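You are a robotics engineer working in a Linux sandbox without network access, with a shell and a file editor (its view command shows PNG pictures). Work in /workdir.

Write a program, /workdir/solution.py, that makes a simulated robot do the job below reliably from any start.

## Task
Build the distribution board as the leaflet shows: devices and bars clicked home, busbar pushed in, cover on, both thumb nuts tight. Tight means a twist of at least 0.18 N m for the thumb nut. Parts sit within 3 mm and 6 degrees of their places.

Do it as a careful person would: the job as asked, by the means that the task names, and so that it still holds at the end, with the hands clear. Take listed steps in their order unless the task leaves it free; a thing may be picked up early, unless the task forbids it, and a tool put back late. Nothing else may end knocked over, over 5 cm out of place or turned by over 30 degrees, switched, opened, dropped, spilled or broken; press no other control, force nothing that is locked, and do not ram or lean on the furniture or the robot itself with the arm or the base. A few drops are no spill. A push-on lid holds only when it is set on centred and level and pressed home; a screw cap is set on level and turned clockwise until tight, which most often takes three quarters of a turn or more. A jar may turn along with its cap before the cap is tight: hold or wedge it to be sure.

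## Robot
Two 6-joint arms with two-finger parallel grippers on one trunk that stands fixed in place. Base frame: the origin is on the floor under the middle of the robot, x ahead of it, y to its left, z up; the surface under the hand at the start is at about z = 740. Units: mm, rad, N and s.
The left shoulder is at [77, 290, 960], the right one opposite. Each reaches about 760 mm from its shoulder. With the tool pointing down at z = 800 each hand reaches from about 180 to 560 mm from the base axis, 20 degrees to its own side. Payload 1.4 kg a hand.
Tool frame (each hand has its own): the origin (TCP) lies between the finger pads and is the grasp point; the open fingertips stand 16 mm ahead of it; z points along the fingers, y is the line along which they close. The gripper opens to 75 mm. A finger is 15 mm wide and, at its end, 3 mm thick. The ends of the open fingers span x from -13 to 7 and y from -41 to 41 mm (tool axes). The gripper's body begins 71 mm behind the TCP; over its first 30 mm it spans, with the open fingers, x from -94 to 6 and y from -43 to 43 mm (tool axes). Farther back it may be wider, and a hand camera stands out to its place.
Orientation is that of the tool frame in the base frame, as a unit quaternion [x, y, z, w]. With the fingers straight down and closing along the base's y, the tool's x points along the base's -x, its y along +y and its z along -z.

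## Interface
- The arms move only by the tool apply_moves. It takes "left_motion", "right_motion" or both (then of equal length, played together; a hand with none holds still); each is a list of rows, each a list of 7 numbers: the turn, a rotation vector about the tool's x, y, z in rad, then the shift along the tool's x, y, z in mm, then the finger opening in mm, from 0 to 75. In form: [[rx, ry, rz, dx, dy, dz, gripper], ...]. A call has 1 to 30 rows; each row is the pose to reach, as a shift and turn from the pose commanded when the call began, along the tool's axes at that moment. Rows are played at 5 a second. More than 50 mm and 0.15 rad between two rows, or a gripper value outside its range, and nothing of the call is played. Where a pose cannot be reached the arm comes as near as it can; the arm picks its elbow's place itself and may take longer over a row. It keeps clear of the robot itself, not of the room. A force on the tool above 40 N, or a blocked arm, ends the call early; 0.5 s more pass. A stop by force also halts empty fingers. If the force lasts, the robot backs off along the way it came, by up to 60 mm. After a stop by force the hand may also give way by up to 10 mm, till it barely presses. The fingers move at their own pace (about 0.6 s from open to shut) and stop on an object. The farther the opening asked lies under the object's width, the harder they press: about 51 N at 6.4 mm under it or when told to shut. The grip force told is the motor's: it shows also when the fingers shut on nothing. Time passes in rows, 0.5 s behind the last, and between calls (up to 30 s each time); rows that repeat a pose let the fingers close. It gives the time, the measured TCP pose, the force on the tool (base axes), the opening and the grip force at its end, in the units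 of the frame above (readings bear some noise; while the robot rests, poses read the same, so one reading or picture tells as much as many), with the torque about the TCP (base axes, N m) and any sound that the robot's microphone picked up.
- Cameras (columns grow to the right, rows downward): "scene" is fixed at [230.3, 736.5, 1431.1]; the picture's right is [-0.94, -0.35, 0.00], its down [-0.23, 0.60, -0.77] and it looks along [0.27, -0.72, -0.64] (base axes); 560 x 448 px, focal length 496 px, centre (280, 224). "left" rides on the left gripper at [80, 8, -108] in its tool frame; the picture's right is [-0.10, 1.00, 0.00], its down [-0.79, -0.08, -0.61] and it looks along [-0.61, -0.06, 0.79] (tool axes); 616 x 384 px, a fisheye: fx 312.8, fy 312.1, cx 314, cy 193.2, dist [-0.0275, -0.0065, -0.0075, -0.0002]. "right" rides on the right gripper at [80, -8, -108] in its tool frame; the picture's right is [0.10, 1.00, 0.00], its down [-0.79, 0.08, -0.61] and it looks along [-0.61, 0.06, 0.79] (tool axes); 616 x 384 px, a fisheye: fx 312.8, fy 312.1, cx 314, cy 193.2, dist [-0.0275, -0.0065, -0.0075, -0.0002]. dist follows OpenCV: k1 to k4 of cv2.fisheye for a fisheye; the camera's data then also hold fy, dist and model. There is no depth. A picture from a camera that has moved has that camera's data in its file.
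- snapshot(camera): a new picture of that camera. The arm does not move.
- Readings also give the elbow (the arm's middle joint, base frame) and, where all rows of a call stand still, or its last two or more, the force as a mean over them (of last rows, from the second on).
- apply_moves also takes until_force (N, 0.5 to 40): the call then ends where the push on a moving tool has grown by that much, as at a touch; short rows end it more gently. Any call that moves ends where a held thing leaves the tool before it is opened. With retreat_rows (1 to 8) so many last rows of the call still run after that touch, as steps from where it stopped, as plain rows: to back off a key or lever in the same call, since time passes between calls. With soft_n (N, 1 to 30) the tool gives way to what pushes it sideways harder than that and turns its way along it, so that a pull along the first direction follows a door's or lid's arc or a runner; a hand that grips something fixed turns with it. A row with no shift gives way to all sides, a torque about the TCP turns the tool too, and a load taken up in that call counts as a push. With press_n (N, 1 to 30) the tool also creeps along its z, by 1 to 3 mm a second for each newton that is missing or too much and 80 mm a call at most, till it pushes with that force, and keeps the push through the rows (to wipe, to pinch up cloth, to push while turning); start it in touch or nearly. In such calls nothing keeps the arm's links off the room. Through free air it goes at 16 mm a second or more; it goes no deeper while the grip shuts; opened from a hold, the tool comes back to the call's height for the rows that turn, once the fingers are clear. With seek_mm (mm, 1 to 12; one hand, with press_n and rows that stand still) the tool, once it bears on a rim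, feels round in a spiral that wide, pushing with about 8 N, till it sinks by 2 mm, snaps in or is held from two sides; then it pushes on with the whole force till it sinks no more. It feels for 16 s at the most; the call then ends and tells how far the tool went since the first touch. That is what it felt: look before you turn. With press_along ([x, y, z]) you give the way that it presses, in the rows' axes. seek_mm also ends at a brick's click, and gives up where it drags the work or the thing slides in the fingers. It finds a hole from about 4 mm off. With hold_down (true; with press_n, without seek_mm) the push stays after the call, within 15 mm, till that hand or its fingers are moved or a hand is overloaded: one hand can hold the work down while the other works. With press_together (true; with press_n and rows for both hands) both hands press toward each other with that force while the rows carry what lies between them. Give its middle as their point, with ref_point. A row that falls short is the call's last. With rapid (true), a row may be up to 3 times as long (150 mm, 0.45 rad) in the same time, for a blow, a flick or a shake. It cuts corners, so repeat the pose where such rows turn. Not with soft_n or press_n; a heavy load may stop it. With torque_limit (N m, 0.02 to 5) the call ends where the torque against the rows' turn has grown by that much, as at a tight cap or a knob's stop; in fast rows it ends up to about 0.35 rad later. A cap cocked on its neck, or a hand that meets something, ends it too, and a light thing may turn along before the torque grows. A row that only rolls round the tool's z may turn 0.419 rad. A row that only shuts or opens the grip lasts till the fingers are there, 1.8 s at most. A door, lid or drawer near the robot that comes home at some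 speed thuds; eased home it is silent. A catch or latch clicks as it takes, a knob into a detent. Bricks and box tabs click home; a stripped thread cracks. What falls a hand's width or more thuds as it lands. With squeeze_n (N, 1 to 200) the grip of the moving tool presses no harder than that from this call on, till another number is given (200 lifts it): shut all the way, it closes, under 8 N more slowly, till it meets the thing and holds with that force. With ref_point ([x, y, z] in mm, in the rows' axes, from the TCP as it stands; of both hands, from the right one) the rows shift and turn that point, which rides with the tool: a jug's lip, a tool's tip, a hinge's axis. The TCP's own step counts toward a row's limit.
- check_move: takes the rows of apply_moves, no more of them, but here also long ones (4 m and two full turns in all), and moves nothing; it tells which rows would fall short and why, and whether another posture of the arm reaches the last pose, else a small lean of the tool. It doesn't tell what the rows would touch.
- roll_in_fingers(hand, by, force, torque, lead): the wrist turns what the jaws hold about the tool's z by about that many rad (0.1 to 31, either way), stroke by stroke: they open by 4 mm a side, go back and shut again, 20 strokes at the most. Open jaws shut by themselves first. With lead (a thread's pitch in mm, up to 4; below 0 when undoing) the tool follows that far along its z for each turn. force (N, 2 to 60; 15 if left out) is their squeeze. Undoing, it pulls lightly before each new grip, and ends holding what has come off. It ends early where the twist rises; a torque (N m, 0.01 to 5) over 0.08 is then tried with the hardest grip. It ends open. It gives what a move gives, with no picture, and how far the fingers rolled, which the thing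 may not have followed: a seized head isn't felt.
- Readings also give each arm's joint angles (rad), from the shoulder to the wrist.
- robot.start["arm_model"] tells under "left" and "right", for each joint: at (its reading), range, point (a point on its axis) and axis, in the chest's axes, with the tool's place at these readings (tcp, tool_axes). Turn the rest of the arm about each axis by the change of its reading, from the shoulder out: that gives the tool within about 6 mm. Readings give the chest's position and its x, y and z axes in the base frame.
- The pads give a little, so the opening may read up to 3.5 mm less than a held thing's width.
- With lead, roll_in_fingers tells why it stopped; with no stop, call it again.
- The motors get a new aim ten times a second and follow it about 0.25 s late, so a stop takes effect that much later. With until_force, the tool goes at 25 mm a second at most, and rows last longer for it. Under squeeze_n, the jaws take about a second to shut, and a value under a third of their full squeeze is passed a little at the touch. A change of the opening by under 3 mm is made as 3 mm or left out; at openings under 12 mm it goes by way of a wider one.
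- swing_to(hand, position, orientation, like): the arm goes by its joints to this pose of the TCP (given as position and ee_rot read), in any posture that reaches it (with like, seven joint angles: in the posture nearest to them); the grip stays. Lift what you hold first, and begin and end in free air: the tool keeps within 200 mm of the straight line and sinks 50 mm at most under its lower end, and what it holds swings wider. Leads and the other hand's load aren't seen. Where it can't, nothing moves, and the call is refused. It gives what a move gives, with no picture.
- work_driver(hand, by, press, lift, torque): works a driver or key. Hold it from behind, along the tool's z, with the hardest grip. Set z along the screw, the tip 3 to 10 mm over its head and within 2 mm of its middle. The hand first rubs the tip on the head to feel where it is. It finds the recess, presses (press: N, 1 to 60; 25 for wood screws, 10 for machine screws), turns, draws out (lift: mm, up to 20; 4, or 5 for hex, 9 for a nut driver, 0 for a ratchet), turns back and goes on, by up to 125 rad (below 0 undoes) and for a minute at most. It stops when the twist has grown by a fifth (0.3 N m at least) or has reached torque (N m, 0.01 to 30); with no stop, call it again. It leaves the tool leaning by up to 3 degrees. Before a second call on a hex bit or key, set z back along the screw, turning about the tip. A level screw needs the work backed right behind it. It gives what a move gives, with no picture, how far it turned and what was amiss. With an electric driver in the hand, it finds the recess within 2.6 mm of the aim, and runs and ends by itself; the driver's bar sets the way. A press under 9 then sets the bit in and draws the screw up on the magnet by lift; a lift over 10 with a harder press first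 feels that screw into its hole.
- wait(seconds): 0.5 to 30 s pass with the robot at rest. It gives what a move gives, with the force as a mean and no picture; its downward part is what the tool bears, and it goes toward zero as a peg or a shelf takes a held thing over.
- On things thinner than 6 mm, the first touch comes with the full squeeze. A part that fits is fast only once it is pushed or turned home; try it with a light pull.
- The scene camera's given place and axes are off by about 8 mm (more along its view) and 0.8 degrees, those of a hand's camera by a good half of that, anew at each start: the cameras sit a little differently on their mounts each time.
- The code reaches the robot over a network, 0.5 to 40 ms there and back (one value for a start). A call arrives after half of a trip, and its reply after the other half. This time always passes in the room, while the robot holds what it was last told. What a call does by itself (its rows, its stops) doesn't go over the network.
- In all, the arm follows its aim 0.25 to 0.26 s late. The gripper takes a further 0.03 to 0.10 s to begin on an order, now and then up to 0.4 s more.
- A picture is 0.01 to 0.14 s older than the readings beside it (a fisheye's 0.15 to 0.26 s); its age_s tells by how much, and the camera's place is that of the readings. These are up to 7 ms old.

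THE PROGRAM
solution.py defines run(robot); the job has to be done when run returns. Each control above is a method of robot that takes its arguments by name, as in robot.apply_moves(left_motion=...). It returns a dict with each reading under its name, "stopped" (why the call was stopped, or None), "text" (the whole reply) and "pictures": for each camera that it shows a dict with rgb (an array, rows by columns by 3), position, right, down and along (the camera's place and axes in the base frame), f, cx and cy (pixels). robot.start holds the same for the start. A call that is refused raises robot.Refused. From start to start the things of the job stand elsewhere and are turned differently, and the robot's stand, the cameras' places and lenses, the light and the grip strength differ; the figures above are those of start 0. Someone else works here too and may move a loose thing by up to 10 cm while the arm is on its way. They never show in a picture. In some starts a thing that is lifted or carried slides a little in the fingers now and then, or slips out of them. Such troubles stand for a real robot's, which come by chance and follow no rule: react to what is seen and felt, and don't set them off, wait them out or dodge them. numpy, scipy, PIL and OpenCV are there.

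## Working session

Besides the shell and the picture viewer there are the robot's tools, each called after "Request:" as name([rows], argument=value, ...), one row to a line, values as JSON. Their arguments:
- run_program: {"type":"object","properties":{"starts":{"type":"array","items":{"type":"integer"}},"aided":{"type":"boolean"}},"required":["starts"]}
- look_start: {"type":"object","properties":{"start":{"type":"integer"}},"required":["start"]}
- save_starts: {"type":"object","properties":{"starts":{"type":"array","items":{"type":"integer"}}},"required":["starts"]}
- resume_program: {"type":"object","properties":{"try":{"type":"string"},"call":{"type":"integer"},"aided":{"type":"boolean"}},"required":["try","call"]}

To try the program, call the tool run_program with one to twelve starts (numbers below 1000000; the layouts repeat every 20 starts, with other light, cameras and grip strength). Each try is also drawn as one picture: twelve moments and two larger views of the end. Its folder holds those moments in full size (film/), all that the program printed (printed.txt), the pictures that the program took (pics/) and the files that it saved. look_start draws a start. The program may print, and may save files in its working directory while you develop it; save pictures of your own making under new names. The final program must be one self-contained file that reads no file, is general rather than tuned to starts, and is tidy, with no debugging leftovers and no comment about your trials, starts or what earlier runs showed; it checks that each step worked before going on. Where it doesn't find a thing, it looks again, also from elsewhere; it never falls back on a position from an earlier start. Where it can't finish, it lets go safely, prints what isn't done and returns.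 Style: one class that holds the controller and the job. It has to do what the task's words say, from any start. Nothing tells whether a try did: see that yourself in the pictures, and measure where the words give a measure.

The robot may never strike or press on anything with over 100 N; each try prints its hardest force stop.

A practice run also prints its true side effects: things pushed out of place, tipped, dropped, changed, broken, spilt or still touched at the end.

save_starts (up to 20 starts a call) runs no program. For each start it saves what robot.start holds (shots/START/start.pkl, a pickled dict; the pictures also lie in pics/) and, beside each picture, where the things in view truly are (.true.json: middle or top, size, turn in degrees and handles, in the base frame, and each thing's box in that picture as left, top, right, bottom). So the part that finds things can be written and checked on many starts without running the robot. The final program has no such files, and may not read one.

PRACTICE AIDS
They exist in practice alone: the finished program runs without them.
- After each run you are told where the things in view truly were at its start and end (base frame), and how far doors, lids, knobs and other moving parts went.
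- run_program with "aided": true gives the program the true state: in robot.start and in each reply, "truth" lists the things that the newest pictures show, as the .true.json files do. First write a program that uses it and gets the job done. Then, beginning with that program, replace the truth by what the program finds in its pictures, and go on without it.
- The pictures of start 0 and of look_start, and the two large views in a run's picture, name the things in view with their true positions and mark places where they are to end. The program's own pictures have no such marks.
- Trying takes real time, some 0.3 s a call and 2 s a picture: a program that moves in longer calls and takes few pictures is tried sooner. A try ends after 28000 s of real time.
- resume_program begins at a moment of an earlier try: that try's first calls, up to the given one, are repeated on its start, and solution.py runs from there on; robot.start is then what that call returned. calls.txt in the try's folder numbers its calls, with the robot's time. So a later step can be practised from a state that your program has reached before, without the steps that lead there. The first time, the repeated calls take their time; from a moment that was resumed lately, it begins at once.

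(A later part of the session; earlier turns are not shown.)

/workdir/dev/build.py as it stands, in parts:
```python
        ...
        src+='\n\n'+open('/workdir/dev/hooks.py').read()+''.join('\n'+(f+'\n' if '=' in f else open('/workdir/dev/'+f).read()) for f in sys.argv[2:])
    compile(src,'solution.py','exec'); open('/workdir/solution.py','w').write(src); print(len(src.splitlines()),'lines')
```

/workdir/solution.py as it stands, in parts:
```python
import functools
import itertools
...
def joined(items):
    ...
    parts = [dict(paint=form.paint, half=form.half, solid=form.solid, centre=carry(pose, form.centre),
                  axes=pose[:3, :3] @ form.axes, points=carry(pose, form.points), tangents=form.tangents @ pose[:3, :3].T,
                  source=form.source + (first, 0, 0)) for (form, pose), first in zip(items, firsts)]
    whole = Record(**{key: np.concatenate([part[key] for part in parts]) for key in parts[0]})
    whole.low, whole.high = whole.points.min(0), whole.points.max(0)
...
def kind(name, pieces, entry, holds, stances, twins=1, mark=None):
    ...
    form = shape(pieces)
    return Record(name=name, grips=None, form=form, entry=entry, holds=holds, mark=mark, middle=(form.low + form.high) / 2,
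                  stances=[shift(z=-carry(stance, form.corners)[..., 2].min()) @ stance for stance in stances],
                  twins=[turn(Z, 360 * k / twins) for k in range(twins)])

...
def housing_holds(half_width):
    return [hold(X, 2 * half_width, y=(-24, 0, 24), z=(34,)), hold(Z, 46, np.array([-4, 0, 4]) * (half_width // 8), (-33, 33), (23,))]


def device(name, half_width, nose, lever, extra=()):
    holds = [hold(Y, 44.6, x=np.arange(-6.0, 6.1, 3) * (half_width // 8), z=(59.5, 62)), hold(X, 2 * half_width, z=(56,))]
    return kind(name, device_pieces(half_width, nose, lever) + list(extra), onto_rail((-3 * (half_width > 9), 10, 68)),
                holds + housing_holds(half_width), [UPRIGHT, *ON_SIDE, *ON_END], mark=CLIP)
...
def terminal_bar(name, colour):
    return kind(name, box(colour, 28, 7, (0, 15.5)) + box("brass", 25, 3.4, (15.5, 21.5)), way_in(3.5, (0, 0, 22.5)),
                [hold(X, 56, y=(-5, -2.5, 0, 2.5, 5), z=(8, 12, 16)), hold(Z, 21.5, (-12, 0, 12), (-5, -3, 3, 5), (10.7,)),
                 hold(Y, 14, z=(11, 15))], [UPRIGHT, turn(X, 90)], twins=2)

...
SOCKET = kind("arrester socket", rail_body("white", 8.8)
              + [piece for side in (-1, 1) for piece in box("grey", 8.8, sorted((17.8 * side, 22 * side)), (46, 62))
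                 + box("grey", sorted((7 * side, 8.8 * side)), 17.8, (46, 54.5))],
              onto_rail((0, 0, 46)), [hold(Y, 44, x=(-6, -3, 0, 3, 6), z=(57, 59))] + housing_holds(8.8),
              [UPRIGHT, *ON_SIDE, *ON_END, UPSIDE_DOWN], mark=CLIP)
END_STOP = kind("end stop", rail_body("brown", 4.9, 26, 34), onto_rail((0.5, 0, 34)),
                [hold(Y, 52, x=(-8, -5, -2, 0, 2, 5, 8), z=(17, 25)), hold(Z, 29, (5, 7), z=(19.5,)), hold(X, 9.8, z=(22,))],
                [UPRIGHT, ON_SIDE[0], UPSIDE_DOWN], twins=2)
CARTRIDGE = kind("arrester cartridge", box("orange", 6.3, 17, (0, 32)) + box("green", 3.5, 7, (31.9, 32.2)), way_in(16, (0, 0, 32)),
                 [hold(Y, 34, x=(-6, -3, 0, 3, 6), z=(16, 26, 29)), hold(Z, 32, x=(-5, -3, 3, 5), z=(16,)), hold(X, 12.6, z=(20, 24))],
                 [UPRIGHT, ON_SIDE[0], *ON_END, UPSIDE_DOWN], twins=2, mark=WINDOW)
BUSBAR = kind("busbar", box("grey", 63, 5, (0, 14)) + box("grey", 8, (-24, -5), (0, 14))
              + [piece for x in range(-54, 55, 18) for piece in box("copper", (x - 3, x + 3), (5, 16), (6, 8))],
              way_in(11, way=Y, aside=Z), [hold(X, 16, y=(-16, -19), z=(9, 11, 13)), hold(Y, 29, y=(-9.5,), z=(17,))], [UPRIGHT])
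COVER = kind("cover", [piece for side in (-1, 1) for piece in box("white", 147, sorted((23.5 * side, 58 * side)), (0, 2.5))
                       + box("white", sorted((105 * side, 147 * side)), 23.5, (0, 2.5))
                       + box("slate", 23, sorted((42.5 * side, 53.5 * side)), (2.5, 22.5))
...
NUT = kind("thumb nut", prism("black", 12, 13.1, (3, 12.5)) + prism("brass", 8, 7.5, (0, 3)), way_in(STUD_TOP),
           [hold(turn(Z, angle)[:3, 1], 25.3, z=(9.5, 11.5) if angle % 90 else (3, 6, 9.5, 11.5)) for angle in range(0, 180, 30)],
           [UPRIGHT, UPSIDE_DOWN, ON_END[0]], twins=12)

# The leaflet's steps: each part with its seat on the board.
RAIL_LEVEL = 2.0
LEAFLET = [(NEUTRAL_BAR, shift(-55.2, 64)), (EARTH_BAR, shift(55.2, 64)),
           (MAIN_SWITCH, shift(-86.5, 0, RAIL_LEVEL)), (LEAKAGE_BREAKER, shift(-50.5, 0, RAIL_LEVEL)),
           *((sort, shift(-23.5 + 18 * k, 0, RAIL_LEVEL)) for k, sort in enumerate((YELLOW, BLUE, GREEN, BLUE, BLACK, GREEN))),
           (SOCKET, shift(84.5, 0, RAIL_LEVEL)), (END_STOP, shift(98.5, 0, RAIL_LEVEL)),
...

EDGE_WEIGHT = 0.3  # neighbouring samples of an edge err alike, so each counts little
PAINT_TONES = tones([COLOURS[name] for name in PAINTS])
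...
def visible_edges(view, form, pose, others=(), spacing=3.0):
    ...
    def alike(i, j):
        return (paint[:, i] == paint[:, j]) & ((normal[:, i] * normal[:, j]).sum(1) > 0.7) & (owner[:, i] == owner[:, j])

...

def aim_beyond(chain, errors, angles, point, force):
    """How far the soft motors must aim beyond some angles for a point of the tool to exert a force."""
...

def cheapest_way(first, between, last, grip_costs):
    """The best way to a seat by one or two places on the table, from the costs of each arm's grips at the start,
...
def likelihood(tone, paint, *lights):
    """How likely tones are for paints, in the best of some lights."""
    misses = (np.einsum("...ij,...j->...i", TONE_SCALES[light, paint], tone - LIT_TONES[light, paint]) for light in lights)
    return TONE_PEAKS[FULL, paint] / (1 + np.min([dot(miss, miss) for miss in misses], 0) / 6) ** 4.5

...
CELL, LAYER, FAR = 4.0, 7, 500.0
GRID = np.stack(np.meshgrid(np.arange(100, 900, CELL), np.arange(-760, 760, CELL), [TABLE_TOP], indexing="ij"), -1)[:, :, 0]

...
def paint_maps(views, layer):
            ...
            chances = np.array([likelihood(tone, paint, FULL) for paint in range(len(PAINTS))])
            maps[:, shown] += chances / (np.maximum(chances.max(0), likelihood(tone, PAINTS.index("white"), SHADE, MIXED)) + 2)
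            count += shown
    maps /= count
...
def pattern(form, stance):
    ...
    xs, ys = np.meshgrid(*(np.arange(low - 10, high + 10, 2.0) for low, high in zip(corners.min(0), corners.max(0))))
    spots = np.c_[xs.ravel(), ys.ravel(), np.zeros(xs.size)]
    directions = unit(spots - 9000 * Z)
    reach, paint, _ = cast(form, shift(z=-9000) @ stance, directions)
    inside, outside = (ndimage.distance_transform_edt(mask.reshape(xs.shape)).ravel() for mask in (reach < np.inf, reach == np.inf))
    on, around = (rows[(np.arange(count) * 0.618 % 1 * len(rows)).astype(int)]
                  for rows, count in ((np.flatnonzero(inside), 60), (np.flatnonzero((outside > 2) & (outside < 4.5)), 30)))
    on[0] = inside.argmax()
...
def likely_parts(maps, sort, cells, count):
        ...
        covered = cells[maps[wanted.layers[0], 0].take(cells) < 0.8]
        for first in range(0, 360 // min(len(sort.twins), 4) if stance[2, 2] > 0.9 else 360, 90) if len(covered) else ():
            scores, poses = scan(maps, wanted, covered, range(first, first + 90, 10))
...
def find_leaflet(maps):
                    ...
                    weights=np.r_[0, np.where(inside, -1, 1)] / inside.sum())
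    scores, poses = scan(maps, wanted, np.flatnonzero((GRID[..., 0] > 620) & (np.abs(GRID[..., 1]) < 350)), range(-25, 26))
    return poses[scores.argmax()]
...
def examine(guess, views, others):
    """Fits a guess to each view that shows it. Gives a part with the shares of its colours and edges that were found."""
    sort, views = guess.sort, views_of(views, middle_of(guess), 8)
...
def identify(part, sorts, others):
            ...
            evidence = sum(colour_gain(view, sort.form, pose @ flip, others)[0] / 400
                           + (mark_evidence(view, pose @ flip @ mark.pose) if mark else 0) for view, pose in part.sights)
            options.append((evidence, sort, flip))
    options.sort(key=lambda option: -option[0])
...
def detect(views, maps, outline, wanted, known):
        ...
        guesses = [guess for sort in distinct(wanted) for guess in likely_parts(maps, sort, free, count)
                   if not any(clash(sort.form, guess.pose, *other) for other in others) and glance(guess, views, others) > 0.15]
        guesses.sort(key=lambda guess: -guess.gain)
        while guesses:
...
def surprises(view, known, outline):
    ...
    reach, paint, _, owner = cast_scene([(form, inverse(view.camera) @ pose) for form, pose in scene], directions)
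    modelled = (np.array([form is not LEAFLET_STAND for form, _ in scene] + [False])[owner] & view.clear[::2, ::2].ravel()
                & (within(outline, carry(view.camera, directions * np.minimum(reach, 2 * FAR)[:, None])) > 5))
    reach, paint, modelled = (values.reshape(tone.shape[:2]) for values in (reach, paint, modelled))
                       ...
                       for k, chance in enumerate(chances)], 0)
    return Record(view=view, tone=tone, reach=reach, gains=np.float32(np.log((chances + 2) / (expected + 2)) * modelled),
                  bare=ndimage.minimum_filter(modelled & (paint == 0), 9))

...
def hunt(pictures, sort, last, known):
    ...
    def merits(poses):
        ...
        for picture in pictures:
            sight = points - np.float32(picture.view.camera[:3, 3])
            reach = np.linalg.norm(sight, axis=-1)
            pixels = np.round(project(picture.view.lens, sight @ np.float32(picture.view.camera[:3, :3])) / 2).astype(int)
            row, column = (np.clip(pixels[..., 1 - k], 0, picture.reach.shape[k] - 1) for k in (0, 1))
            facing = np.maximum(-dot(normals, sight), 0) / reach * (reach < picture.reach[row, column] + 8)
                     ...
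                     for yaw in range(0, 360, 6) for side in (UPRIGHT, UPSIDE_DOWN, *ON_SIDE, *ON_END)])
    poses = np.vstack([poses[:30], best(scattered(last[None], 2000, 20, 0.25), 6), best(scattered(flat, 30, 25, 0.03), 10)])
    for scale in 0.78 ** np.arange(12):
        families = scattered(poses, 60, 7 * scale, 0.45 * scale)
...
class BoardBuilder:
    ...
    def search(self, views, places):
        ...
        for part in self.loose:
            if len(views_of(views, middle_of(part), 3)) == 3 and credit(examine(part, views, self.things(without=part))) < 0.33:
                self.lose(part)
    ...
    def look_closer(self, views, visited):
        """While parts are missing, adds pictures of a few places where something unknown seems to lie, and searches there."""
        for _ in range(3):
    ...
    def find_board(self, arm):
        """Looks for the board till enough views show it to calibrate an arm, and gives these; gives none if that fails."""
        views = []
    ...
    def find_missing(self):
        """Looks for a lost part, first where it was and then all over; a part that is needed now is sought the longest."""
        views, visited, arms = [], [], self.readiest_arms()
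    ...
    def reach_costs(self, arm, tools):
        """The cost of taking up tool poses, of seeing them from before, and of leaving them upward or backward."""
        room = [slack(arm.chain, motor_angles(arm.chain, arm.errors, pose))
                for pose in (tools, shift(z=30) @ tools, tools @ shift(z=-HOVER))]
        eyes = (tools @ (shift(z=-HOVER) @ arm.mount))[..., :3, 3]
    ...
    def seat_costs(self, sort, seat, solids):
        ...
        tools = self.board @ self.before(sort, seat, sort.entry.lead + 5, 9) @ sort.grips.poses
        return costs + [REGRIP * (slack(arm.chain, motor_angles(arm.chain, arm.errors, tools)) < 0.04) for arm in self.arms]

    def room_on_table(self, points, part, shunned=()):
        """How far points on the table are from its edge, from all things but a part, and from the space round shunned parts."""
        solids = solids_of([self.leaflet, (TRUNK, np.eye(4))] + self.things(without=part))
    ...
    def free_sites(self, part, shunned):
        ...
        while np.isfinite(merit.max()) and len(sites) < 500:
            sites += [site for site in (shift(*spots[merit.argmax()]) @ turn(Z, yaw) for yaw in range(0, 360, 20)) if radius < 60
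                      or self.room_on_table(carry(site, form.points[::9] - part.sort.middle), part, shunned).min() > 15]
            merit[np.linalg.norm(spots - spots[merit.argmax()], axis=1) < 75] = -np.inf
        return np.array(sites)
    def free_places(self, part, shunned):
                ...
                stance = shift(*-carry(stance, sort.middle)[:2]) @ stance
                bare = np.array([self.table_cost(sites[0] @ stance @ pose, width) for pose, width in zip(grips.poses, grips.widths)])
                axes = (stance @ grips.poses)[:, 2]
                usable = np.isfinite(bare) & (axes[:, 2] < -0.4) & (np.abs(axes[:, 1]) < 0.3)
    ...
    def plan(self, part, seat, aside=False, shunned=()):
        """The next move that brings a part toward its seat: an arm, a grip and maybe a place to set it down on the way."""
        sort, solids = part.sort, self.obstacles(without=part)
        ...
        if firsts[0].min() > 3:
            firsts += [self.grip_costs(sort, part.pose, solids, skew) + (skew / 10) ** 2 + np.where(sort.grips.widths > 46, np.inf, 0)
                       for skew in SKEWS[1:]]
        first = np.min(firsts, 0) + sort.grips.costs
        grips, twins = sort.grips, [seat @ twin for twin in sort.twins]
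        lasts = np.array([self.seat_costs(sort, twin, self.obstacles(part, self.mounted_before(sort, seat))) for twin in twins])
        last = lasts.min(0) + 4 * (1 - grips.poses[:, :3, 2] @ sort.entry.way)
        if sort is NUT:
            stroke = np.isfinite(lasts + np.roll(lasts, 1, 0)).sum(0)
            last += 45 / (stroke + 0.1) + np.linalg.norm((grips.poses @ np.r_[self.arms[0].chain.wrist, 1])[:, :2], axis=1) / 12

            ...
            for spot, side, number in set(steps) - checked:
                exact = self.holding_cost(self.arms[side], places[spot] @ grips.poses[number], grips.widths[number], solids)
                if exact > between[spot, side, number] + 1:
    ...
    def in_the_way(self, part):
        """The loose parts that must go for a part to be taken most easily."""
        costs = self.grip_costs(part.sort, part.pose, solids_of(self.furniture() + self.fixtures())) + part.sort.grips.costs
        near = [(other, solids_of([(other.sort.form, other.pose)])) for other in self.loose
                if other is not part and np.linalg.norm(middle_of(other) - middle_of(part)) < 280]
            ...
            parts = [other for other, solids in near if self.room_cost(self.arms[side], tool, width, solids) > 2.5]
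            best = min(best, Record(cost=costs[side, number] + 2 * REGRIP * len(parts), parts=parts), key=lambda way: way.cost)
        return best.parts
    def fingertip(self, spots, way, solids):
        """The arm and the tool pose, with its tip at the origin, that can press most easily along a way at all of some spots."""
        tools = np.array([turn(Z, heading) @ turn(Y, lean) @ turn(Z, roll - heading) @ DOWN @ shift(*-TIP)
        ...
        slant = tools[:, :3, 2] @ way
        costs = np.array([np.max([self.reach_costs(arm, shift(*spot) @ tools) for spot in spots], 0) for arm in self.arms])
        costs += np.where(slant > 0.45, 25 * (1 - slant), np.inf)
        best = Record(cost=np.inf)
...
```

```bash
cd /workdir && cp -r src tmp/src_1400 && cat > /tmp/tidy.py <<'EOF'
import glob
def sub(k,old,new):
    p=glob.glob('/workdir/src/%s_*.py'%k)[0]; s=open(p).read()
    assert s.count(old)==1,(k,s.count(old),old)
    open(p,'w').write(s.replace(old,new))
sub('a','''points=carry(pose, form.points), tangents=form.tangents @ pose[:3, :3].T,
                  source=form.source + (first, 0, 0)) for (form, pose), first in zip(items, firsts)]''','''points=carry(pose, form.points),
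                  tangents=form.tangents @ pose[:3, :3].T, source=form.source + (first, 0, 0))
             for (form, pose), first in zip(items, firsts)]''')
sub('b','''holds=holds, mark=mark, middle=(form.low + form.high) / 2,
                  stances=[shift(z=-carry(stance, form.corners)[..., 2].min()) @ stance for stance in stances],
                  twins=[turn(Z, 360 * k / twins) for k in range(twins)])''','''holds=holds, mark=mark,
                  middle=(form.low + form.high) / 2, twins=[turn(Z, 360 * k / twins) for k in range(twins)],
                  stances=[shift(z=-carry(stance, form.corners)[..., 2].min()) @ stance for stance in stances])''')
sub('b','''z=(34,)), hold(Z, 46, np''','''z=(34,)),
            hold(Z, 46, np''')
sub('b','''z=(59.5, 62)), hold(X, 2 * half_width, z=(56,))]''','''z=(59.5, 62)),
             hold(X, 2 * half_width, z=(56,))]''')
sub('b','''z=(8, 12, 16)), hold(Z, 21.5, (-12, 0, 12), (-5, -3, 3, 5), (10.7,)),
                 hold(Y, 14, z=(11, 15))], [UPRIGHT''','''z=(8, 12, 16)), hold(Y, 14, z=(11, 15)),
                 hold(Z, 21.5, (-12, 0, 12), (-5, -3, 3, 5), (10.7,))], [UPRIGHT''')
sub('b','''z=(19.5,)), hold(X, 9.8, z=(22,))],
                [UPRIGHT''','''z=(19.5,)),
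                 hold(X, 9.8, z=(22,))], [UPRIGHT''')
sub('b','''(31.9, 32.2)), way_in(16, (0, 0, 32)),
                 [hold(Y, 34, x=(-6, -3, 0, 3, 6), z=(16, 26, 29)), hold(Z, 32, x=(-5, -3, 3, 5), z=(16,)), hold(X, 12.6, z=(20, 24))],
                 [UPRIGHT''','''(31.9, 32.2)),
                 way_in(16, (0, 0, 32)),
                 [hold(Y, 34, x=(-6, -3, 0, 3, 6), z=(16, 26, 29)), hold(Z, 32, x=(-5, -3, 3, 5), z=(16,)),
                  hold(X, 12.6, z=(20, 24))], [UPRIGHT''')
sub('b','''way_in(11, way=Y, aside=Z), [hold''','''way_in(11, way=Y, aside=Z),
              [hold''')
sub('b','''[piece for side in (-1, 1) for piece in box("white", 147, sorted((23.5 * side, 58 * side)), (0, 2.5))
''','''[piece for side in (-1, 1) for piece in
                       box("white", 147, sorted((23.5 * side, 58 * side)), (0, 2.5))
''')
sub('b','''(3, 6, 9.5, 11.5)) for angle in range(0, 180, 30)],
           [UPRIGHT''','''(3, 6, 9.5, 11.5))
            for angle in range(0, 180, 30)], [UPRIGHT''')
sub('b','''RAIL_LEVEL = 2.0
''','''RAIL_LEVEL = 2.0
BREAKERS = (YELLOW, BLUE, GREEN, BLUE, BLACK, GREEN)
''')
sub('b','enumerate((YELLOW, BLUE, GREEN, BLUE, BLACK, GREEN)))','enumerate(BREAKERS))')
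sub('c','''((normal[:, i] * normal[:, j]).sum(1) > 0.7)''','''(dot(normal[:, i], normal[:, j]) > 0.7)''')
sub('e','''tone - LIT_TONES[light, paint]) for light in lights)''','''tone - LIT_TONES[light, paint])
              for light in lights)''')
sub('e','''GRID = np.stack(np.meshgrid(np.arange(100, 900, CELL), np.arange(-760, 760, CELL), [TABLE_TOP], indexing="ij"), -1)[:, :, 0]''',
'''GRID = np.array([[(x, y, TABLE_TOP) for y in np.arange(-760, 760, CELL)] for x in np.arange(100, 900, CELL)])''')
sub('e','''            maps[:, shown] += chances / (np.maximum(chances.max(0), likelihood(tone, PAINTS.index("white"), SHADE, MIXED)) + 2)
''','''            shaded = likelihood(tone, PAINTS.index("white"), SHADE, MIXED)
            maps[:, shown] += chances / (np.maximum(chances.max(0), shaded) + 2)
''')
sub('e','''.ravel() for mask in (reach < np.inf, reach == np.inf))
    on, around = (rows[(np.arange(count) * 0.618 % 1 * len(rows)).astype(int)]
                  for rows, count in ((np.flatnonzero(inside), 60), (np.flatnonzero((outside > 2) & (outside < 4.5)), 30)))''',
'''.ravel()
                       for mask in (reach < np.inf, reach == np.inf))
    on, around = (np.flatnonzero(mask)[(np.arange(count) * 0.618 % 1 * mask.sum()).astype(int)]
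                  for mask, count in ((inside > 0, 60), ((outside > 2) & (outside < 4.5), 30)))''')
sub('e','''        for first in range(0, 360 // min(len(sort.twins), 4) if stance[2, 2] > 0.9 else 360, 90) if len(covered) else ():''',
'''        period = 360 // min(len(sort.twins), 4) if stance[2, 2] > 0.9 else 360
        for first in range(0, period, 90) if len(covered) else ():''')
sub('e','''    scores, poses = scan(maps, wanted, np.flatnonzero((GRID[..., 0] > 620) & (np.abs(GRID[..., 1]) < 350)), range(-25, 26))''',
'''    back = np.flatnonzero((GRID[..., 0] > 620) & (np.abs(GRID[..., 1]) < 350))
    scores, poses = scan(maps, wanted, back, range(-25, 26))''')
sub('e','Fits a guess to each view that shows it. Gives a part with the shares of its colours and edges that were found.','Fits a guess to each view that shows it. Gives a part with the shares of its colours and edges that show.')
sub('e','''if mark else 0) for view, pose in part.sights)''','''if mark else 0)
                           for view, pose in part.sights)''')
sub('e','''for other in others) and glance(guess, views, others) > 0.15]''','''for other in others)
                   and glance(guess, views, others) > 0.15]''')
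sub('f','''    modelled = (np.array([form is not LEAFLET_STAND for form, _ in scene] + [False])[owner] & view.clear[::2, ::2].ravel()
''','''    painted = np.array([form is not LEAFLET_STAND for form, _ in scene] + [False])
    modelled = (painted[owner] & view.clear[::2, ::2].ravel()
''')
sub('f','''    return Record(view=view, tone=tone, reach=reach, gains=np.float32(np.log((chances + 2) / (expected + 2)) * modelled),
                  bare=ndimage.minimum_filter(modelled & (paint == 0), 9))''','''    return Record(view=view, tone=tone, reach=reach, bare=ndimage.minimum_filter(modelled & (paint == 0), 9),
                  gains=np.float32(np.log((chances + 2) / (expected + 2)) * modelled))''')
sub('f','''            sight = points - np.float32(picture.view.camera[:3, 3])
            reach = np.linalg.norm(sight, axis=-1)
            pixels = np.round(project(picture.view.lens, sight @ np.float32(picture.view.camera[:3, :3])) / 2).astype(int)
''','''            camera = np.float32(picture.view.camera)
            sight = points - camera[:3, 3]
            reach = np.linalg.norm(sight, axis=-1)
            pixels = np.round(project(picture.view.lens, sight @ camera[:3, :3]) / 2).astype(int)
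''')
sub('f','''20, 0.25), 6), best(scattered(flat''','''20, 0.25), 6),
                       best(scattered(flat''')
sub('m','''        self.clicks += any(line.startswith("heard") and ("snap" in line or "click" in line) for line in reply["text"].splitlines())''',
'''        sounds = " ".join(line for line in reply["text"].splitlines() if line.startswith("heard"))
        self.clicks += "snap" in sounds or "click" in sounds''')
sub('m','''        openings = np.r_[[arm.opening] * len(lead), np.broadcast_to(arm.opening if openings is None else openings, len(path))]''',
'''        openings = np.broadcast_to(arm.opening if openings is None else openings, len(path))
        openings = np.r_[[arm.opening] * len(lead), openings]''')
sub('m','''        return self.play(arm, self.rows_along(arm, np.linspace(angles_of(arm.chain, arm.aim), angles, 9), step), **options)''',
'''        return self.play(arm, self.rows_along(arm, np.linspace(angles_of(arm.chain, arm.aim), angles, 9), step))''')
sub('m','def aim_at(self, arm, angles, step=12.0, **options):','def aim_at(self, arm, angles, step=12.0):')
sub('m','def glide(self, arm, pose, step=12.0, **options):','def glide(self, arm, pose, step=12.0):')
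sub('m','+ arm.trim, step, **options)','+ arm.trim, step)')
sub('m','def play(self, arm, path, openings=None, **options):','def play(self, arm, path, openings=None):')
sub('m','rows}, **options))','rows}))')
sub('m','self.log_move(arm, rows, options)','self.log_move(arm, rows, None)')
sub('m','The motor angles that aim for a pose, and so far beyond it that a point of what is carried exerts a force there.','The motor angles that aim so far beyond a pose that a point of what is carried exerts a force there.')
sub('m','''        balls = [self.riding_balls(arm, openings) for openings in (np''','''        balls = [self.riding_balls(arm, openings)
                 for openings in (np''')
sub('m','''- height) for angles, height in zip((start, goal), heights)]
            legs = [self.rows_along(arm, np.linspace(*leg, 21), 14) for leg in''','''- height)
                    for angles, height in zip((start, goal), heights)]
            legs = [self.rows_along(arm, np.linspace(*leg, 21), 14)
                    for leg in''')
sub('m','Takes a picture of a point from a direction, at a distance or somewhat more; returns None where the arm cannot.','Takes a picture of a point from a direction, at a distance or somewhat more; None if the arm cannot.')
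sub('m','''            best = max(best, fit_pose([view], BOARD, guesses[attempt], (14, 10, 7, 5, 3, 2, 2)), key=lambda fit: fit.score)''',
'''            best = max(best, fit_pose([view], BOARD, guesses[attempt], REACHES), key=lambda fit: fit.score)''')
sub('c','''EDGE_WEIGHT = 0.3''','''REACHES = (14, 10, 7, 5, 3, 2, 2)  # in pixels: how far edges are sought, round after round
EDGE_WEIGHT = 0.3''')
sub('m','''        arm.sightings.append((view.angles, inverse(view.camera) @ best.pose, np.linalg.cholesky(np.linalg.inv(spread)).T))''',
'''        whiten = np.linalg.cholesky(np.linalg.inv(spread)).T
        arm.sightings.append((view.angles, inverse(view.camera) @ best.pose, whiten))''')
sub('n','''            if len(views_of(views, middle_of(part), 3)) == 3 and credit(examine(part, views, self.things(without=part))) < 0.33:''',
'''            shown = len(views_of(views, middle_of(part), 3)) == 3
            if shown and credit(examine(part, views, self.things(without=part))) < 0.33:''')
sub('n','While parts are missing, adds pictures of a few places where something unknown seems to lie, and searches there.','While parts are missing, adds pictures of places where something unknown seems to lie, and searches there.')
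sub('n','Looks for the board till enough views show it to calibrate an arm, and gives these; gives none if that fails.','Looks for the board till enough views show it to calibrate an arm; gives these views, or none at all.')
sub('n','Looks for a lost part, first where it was and then all over; a part that is needed now is sought the longest.','Looks for a lost part, first where it was and then all over; one that is needed now is sought the longest.')
sub('o','''        return costs + [REGRIP * (slack(arm.chain, motor_angles(arm.chain, arm.errors, tools)) < 0.04) for arm in self.arms]''',
'''        return costs + [REGRIP * (slack_at(arm, tools) < 0.04) for arm in self.arms]''')
sub('o','''        room = [slack(arm.chain, motor_angles(arm.chain, arm.errors, pose))
                for pose in (tools, shift(z=30) @ tools, tools @ shift(z=-HOVER))]''','''        room = [slack_at(arm, poses) for poses in (tools, shift(z=30) @ tools, tools @ shift(z=-HOVER))]''')
sub('q','''            return (slack(arm.chain, motor_angles(arm.chain, arm.errors, tool)) > 0.06
                    and np.isfinite(self.room_cost(arm, tool, arm.width, solids)))''','''            return slack_at(arm, tool) > 0.06 and np.isfinite(self.room_cost(arm, tool, arm.width, solids))''')
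sub('d','''def aim_beyond(''','''def slack_at(arm, tools):
    return slack(arm.chain, motor_angles(arm.chain, arm.errors, tools))


def aim_beyond(''')
sub('o','How far points on the table are from its edge, from all things but a part, and from the space round shunned parts.','How far points on the table are from its edge, from all things but a part, and from shunned parts\' space.')
sub('o','''            sites += [site for site in (shift(*spots[merit.argmax()]) @ turn(Z, yaw) for yaw in range(0, 360, 20)) if radius < 60
                      or self.room_on_table(carry(site, form.points[::9] - part.sort.middle), part, shunned).min() > 15]
            merit[np.linalg.norm(spots - spots[merit.argmax()], axis=1) < 75] = -np.inf''','''            spot = spots[merit.argmax()]
            sites += [site for site in (shift(*spot) @ turn(Z, yaw) for yaw in range(0, 360, 20)) if radius < 60
                      or self.room_on_table(carry(site, form.points[::9] - part.sort.middle), part, shunned).min() > 15]
            merit[np.linalg.norm(spots - spot, axis=1) < 75] = -np.inf''')
sub('o','''@ pose, width) for pose, width in zip(grips.poses, grips.widths)])''','''@ pose, width)
                                 for pose, width in zip(grips.poses, grips.widths)])''')
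sub('o','The next move that brings a part toward its seat: an arm, a grip and maybe a place to set it down on the way.','The next move that brings a part toward its seat: an arm, a grip and maybe a place to set it down.')
sub('o','''            firsts += [self.grip_costs(sort, part.pose, solids, skew) + (skew / 10) ** 2 + np.where(sort.grips.widths > 46, np.inf, 0)
                       for skew in SKEWS[1:]]''','''            wide = np.where(sort.grips.widths > 46, np.inf, 0)
            firsts += [self.grip_costs(sort, part.pose, solids, skew) + (skew / 10) ** 2 + wide for skew in SKEWS[1:]]''')
sub('o','''        lasts = np.array([self.seat_costs(sort, twin, self.obstacles(part, self.mounted_before(sort, seat))) for twin in twins])''',
'''        later = self.obstacles(part, self.mounted_before(sort, seat))
        lasts = np.array([self.seat_costs(sort, twin, later) for twin in twins])''')
sub('o','''        if sort is NUT:
''','''        if sort is NUT:  # long strokes are best, with the wrist near the stud's axis
''')
sub('o','''            last += 45 / (stroke + 0.1) + np.linalg.norm((grips.poses @ np.r_[self.arms[0].chain.wrist, 1])[:, :2], axis=1) / 12''',
'''            wrists = grips.poses @ np.r_[self.arms[0].chain.wrist, 1]
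            last += 45 / (stroke + 0.1) + np.linalg.norm(wrists[:, :2], axis=1) / 12''')
sub('o','''                exact = self.holding_cost(self.arms[side], places[spot] @ grips.poses[number], grips.widths[number], solids)''',
'''                tool = places[spot] @ grips.poses[number]
                exact = self.holding_cost(self.arms[side], tool, grips.widths[number], solids)''')
sub('o','''        costs = self.grip_costs(part.sort, part.pose, solids_of(self.furniture() + self.fixtures())) + part.sort.grips.costs
''','''        costs = self.grip_costs(part.sort, part.pose, self.fixed_obstacles()) + part.sort.grips.costs
''')
sub('m','''    def gap(self''','''    def fixed_obstacles(self, mounted=None):
        return solids_of(self.furniture() + self.fixtures(mounted))

    def gap(self''')
sub('r','''self.grip_costs(part.sort, part.pose, solids_of(self.furniture() + self.fixtures(mounted))).min()''','''self.grip_costs(part.sort, part.pose, self.fixed_obstacles(mounted)).min()''')
sub('o','''            best = min(best, Record(cost=costs[side, number] + 2 * REGRIP * len(parts), parts=parts), key=lambda way: way.cost)''',
'''            best = cheaper(best, Record(cost=costs[side, number] + 2 * REGRIP * len(parts), parts=parts))''')
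sub('o','''            best = min(best, Record(cost=costs[side, number] + room, arm=arm, tool=tool), key=lambda option: option.cost)''',
'''            best = cheaper(best, Record(cost=costs[side, number] + room, arm=arm, tool=tool))''')
sub('d','''def cheapest_way(''','''def cheaper(*options):
    return min(options, key=lambda option: option.cost)


def cheapest_way(''')
sub('o','The arm and the tool pose, with its tip at the origin, that can press most easily along a way at all of some spots.','The arm and the tool pose, with its tip at the origin, that press most easily along a way at some spots.')
sub('o','''for spot in spots], 0) for arm in self.arms])''','''for spot in spots], 0)
                          for arm in self.arms])''')
sub('o','A cost of taking a part at a pose that is low only if there are several ways, and else shrinks toward the arms.','A cost of taking a part at a pose: low if there are several ways, and else shrinking toward the arms.')
sub('o','''        return np.minimum(costs, 20).mean() + min(np.linalg.norm(arm.chain.foot - pose[:3, 3]) for arm in self.arms) / 30''',
'''        distance = min(np.linalg.norm(arm.chain.foot - pose[:3, 3]) for arm in self.arms)
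        return np.minimum(costs, 20).mean() + distance / 30''')
sub('o','''            if (within(self.outline, [middle_of(part) + way])[0] > 50
                    and all(clearance(solids, balls + np.r_[way * k / length, 0]) > needed for k in range(5, length + 15, 5))):''',
'''            rooms = (clearance(solids, balls + np.r_[way * k / length, 0]) for k in range(5, length + 15, 5))
            if within(self.outline, [middle_of(part) + way])[0] > 50 and all(room > needed for room in rooms):''')
sub('p','''fit_pose(views, form, start, (14, 10, 7, 5, 3, 2, 2), others''','''fit_pose(views, form, start, REACHES, others''')
sub('p','The pose at which a view shows a loose part, or None if it is not there any more. A hidden part is taken on trust.','The pose at which a view shows a loose part, or None if it is gone. A hidden part is taken on trust.')
sub('p','Brings the open hand before a loose part; gives the tool pose that takes it, or None if the move does not fit.','Brings the open hand before a loose part; gives the tool pose that takes it, or None if the move won\'t do.')
sub('p','''        arrived = (self.settle(arm, tool @ shift(z=-22), 1.6) and np.linalg.norm(self.servo(arm, tool @ shift(z=-8))) < 9
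                   and self.settle''','''        arrived = (self.settle(arm, tool @ shift(z=-22), 1.6)
                   and np.linalg.norm(self.servo(arm, tool @ shift(z=-8))) < 9
                   and self.settle''')
sub('p','''        if not (arrived and np.isfinite(self.holding_cost(arm, shift(z=4) @ place @ arm.grip, arm.width, self.obstacles()))):
''','''        tool = shift(z=4) @ place @ arm.grip
        if not (arrived and np.isfinite(self.holding_cost(arm, tool, arm.width, self.obstacles()))):
''')
sub('p','''        tilted = shift(*-carry(tilted, part.sort.middle)[:2], -carry(tilted, part.sort.form.corners)[..., 2].min()) @ tilted
        places = np.concatenate([level, [shift(*carry(place, part.sort.middle)[:2], TABLE_TOP) @ turn(Z, 40 * k) @ tilted
''','''        tilted = shift(*-carry(tilted, middle)[:2], -carry(tilted, part.sort.form.corners)[..., 2].min()) @ tilted
        places = np.concatenate([level, [shift(*carry(place, middle)[:2], TABLE_TOP) @ turn(Z, 40 * k) @ tilted
''')
sub('p','''        part, solids = arm.held, self.obstacles()
''','''        part, middle, solids = arm.held, arm.held.sort.middle, self.obstacles()
''')
sub('p','''        shares = np.linspace(0, 1, int(np.linalg.norm(slide.way) / 5))
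        self.play(arm, [self.bearing(arm, shift(*share * slide.way) @ tool, -4 * Z, TIP) + arm.trim for share in shares])''',
'''        steps = np.linspace(0, slide.way, int(np.linalg.norm(slide.way) / 5))
        self.play(arm, [self.bearing(arm, shift(*step) @ tool, -4 * Z, TIP) + arm.trim for step in steps])''')
sub('p','''        return max(postures, key=lambda angles: min(self.gap(arm, angles, solids, balls), 9, 200 * slack(arm.chain, angles)))''',
'''        rooms = [min(self.gap(arm, angles, solids, balls), 9, 200 * slack(arm.chain, angles)) for angles in postures]
        return postures[np.argmax(rooms)]''')
sub('q','Turns the held nut in strokes from one angle to another, by some degrees or till it resists. Gives the degrees.','Turns the held nut in strokes between two angles, by some degrees or till it resists; tells how far.')
sub('q','''                self.play(arm, rest + back[:1] + back + back[-1:] * 4, [0] * 2 + [arm.width + SPARE] * (len(back) + 2) + [0] * 3)''',
'''                openings = [0] * 2 + [arm.width + SPARE] * (len(back) + 2) + [0] * 3
                self.play(arm, rest + back[:1] + back + back[-1:] * 4, openings)''')
sub('q','Puts the held nut on its stud and turns it down; tells whether it is tight. One that will not run down is taken off.','Puts the held nut on its stud and turns it down; tells whether it is tight. One that jams is taken off.')
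sub('r','''        try:
            self.look_round()
            self.build()
        except self.robot.Refused as refusal:
            print("The robot refused a move:", refusal)
''','''        try:
            if self.look_round():
                self.build()
            else:
                print("The board was not found.")
        except (self.robot.Refused, ValueError, IndexError) as error:
            import traceback; traceback.print_exc()  # dev
            print("Stopped:", error)
''')
EOF
python /tmp/tidy.py && grep -n '.\{121,\}' src/*.py | grep -v '# dev$' | cut -c1-170; grep -n "options" src/m_job.py src/q_nuts.py dev/drops.py dev/jam.py | cut -c1-160; python dev/build.py final && cat > /tmp/unused.py <<'E'
import ast,collections,re
s=open('/workdir/solution.py').read(); t=ast.parse(s)
words=collections.Counter(re.findall(r'[A-Za-z_][A-Za-z_0-9]*',re.sub(r'""".*?"""|#.*','',s,flags=0)))
for n in ast.walk(t):
    if isinstance(n,ast.FunctionDef):
        if words[n.name]<2: print('unused function',n.name)
        st=collections.Counter(); ld=set()
        for m in ast.walk(n):
            if isinstance(m,ast.Name): (ld.add(m.id) if isinstance(m.ctx,ast.Load) else st.update([m.id]))
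        for a in n.args.args:
            if a.arg not in ld: print('unused arg',n.name,a.arg)
        for k in st:
            if k not in ld and k!='_': print('unused local',n.name,k)
for n in t.body:
    if isinstance(n,ast.Assign):
        for m in ast.walk(n.targets[0]):
            if isinstance(m,ast.Name) and words[m.id]<2: print('unused const',m.id)
import builtins
top={m.id for n in t.body if isinstance(n,ast.Assign) for m in ast.walk(n.targets[0]) if isinstance(m,ast.Name)}|{n.name for n in t.body if isinstance(n,(ast.FunctionDef,ast.ClassDef))}
imp={'functools','itertools','Record','cv2','np','ndimage','Rotation'}
def visit(f,outer):
    loc={a.arg for m in ast.walk(f) if isinstance(m,(ast.FunctionDef,ast.Lambda)) for a in m.args.args+([m.args.vararg] if m.args.vararg else [])}|{m.id for m in ast.walk(f) if isinstance(m,ast.Name) and not isinstance(m.ctx,ast.Load)}|{m.name for m in ast.walk(f) if isinstance(m,(ast.FunctionDef,ast.ExceptHandler)) and m is not f}
    for k in loc&top: print('shadows',f.name,k)
    for m in ast.walk(f):
        if isinstance(m,ast.Name) and m.id not in loc|top|imp and not hasattr(builtins,m.id): print('undefined',f.name,m.id)
cls=[n for n in t.body if isinstance(n,ast.ClassDef)][0]
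for n in t.body+cls.body:
    if isinstance(n,ast.FunctionDef): visit(n,top)
meth={n.name for n in cls.body if isinstance(n,ast.FunctionDef)}|{m.attr for m in ast.walk(cls) if isinstance(m,ast.Attribute) and isinstance(m.ctx,ast.Store)}
for m in ast.walk(cls):
    if isinstance(m,ast.Attribute) and isinstance(m.value,ast.Name) and m.value.id=='self' and m.attr not in meth: print('no attr',m.attr)
E
python /tmp/unused.py
```

```text
2375 lines
unused function run
unused function __init__
unused arg posture self
unused arg rows_along self
unused arg gap self
unused arg riding_balls self
unused arg raised self
unused local find_mount score
unused arg best_fit self
unused arg before self
shadows gripper_mask rim
shadows penalty least
shadows route heights
```

```bash
cd /workdir && grep -h " mount " runs/03[4-9]*/log.txt | awk '{print $4}' | sort -n | awk '{a[NR]=$1} END{print a[1],a[2],a[int(NR/2)],a[NR]}'; cat > /tmp/t2.py <<'EOF'
exec(open('/tmp/tidy.py').read().split("sub('a'")[0])
sub('c','''    rim = np.ones_like(hidden)
    cv2.circle(rim,''','''    border = np.ones_like(hidden)
    cv2.circle(border,''')
sub('c','hidden | rim,','hidden | border,')
sub('d','''def penalty(room, least, easy):
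    """A cost that is 1 where there is easy room, and endless where there is less than the least."""
    return np.where(room > least, (easy / np.maximum(room, least)) ** 2, np.inf)''','''def penalty(room, needed, easy):
    """A cost that is 1 where there is easy room, and endless where there is less than is needed."""
    return np.where(room > needed, (easy / np.maximum(room, needed)) ** 2, np.inf)''')
sub('m','        heights = tool_pose(','        levels = tool_pose(')
sub('m','''heights.min() + rise - height)
                    for angles, height in zip((start, goal), heights)]''','''levels.min() + rise - level)
                    for angles, level in zip((start, goal), levels)]''')
s=open('/workdir/src/m_job.py').read()
s=s[:s.index('    def find_mount(')]+'''    def find_mount(self, arm):
        """Finds the camera's place on the hand, from pictures of the open and the shut fingers over the table."""
        for x, y in ((300, 400), (400, 300), (300, 150)):
            views = []
            for opening in (75, 0):
                self.travel(arm, motor_angles(arm.chain, arm.errors, shift(x, y * arm.side, 950) @ DOWN), opening)
                self.hold(arm, 3)
                views.append(self.snap(arm))
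                views[-1].clear = np.ones_like(views[-1].clear)
            mount, score = fit_mount(views, arm.mount)
            self.log("mount", arm.name, score, untwist(inverse(arm.mount) @ mount) * [1, 1, 1, 57, 57, 57])  # dev
            if score > 0.4:
                arm.mount = mount
                break
'''
open('/workdir/src/m_job.py','w').write(s)
EOF
python /tmp/t2.py; python dev/build.py final; python /tmp/unused.py | grep -v "self$"
```

```text
0.75 0.76 0.84 0.89
2379 lines
unused function run
unused function __init__
```

```bash
cd /workdir && python dev/build.py dev LIMIT=5000; cp /tmp/unused.py dev/unused.py
```

```text
2465 lines
```

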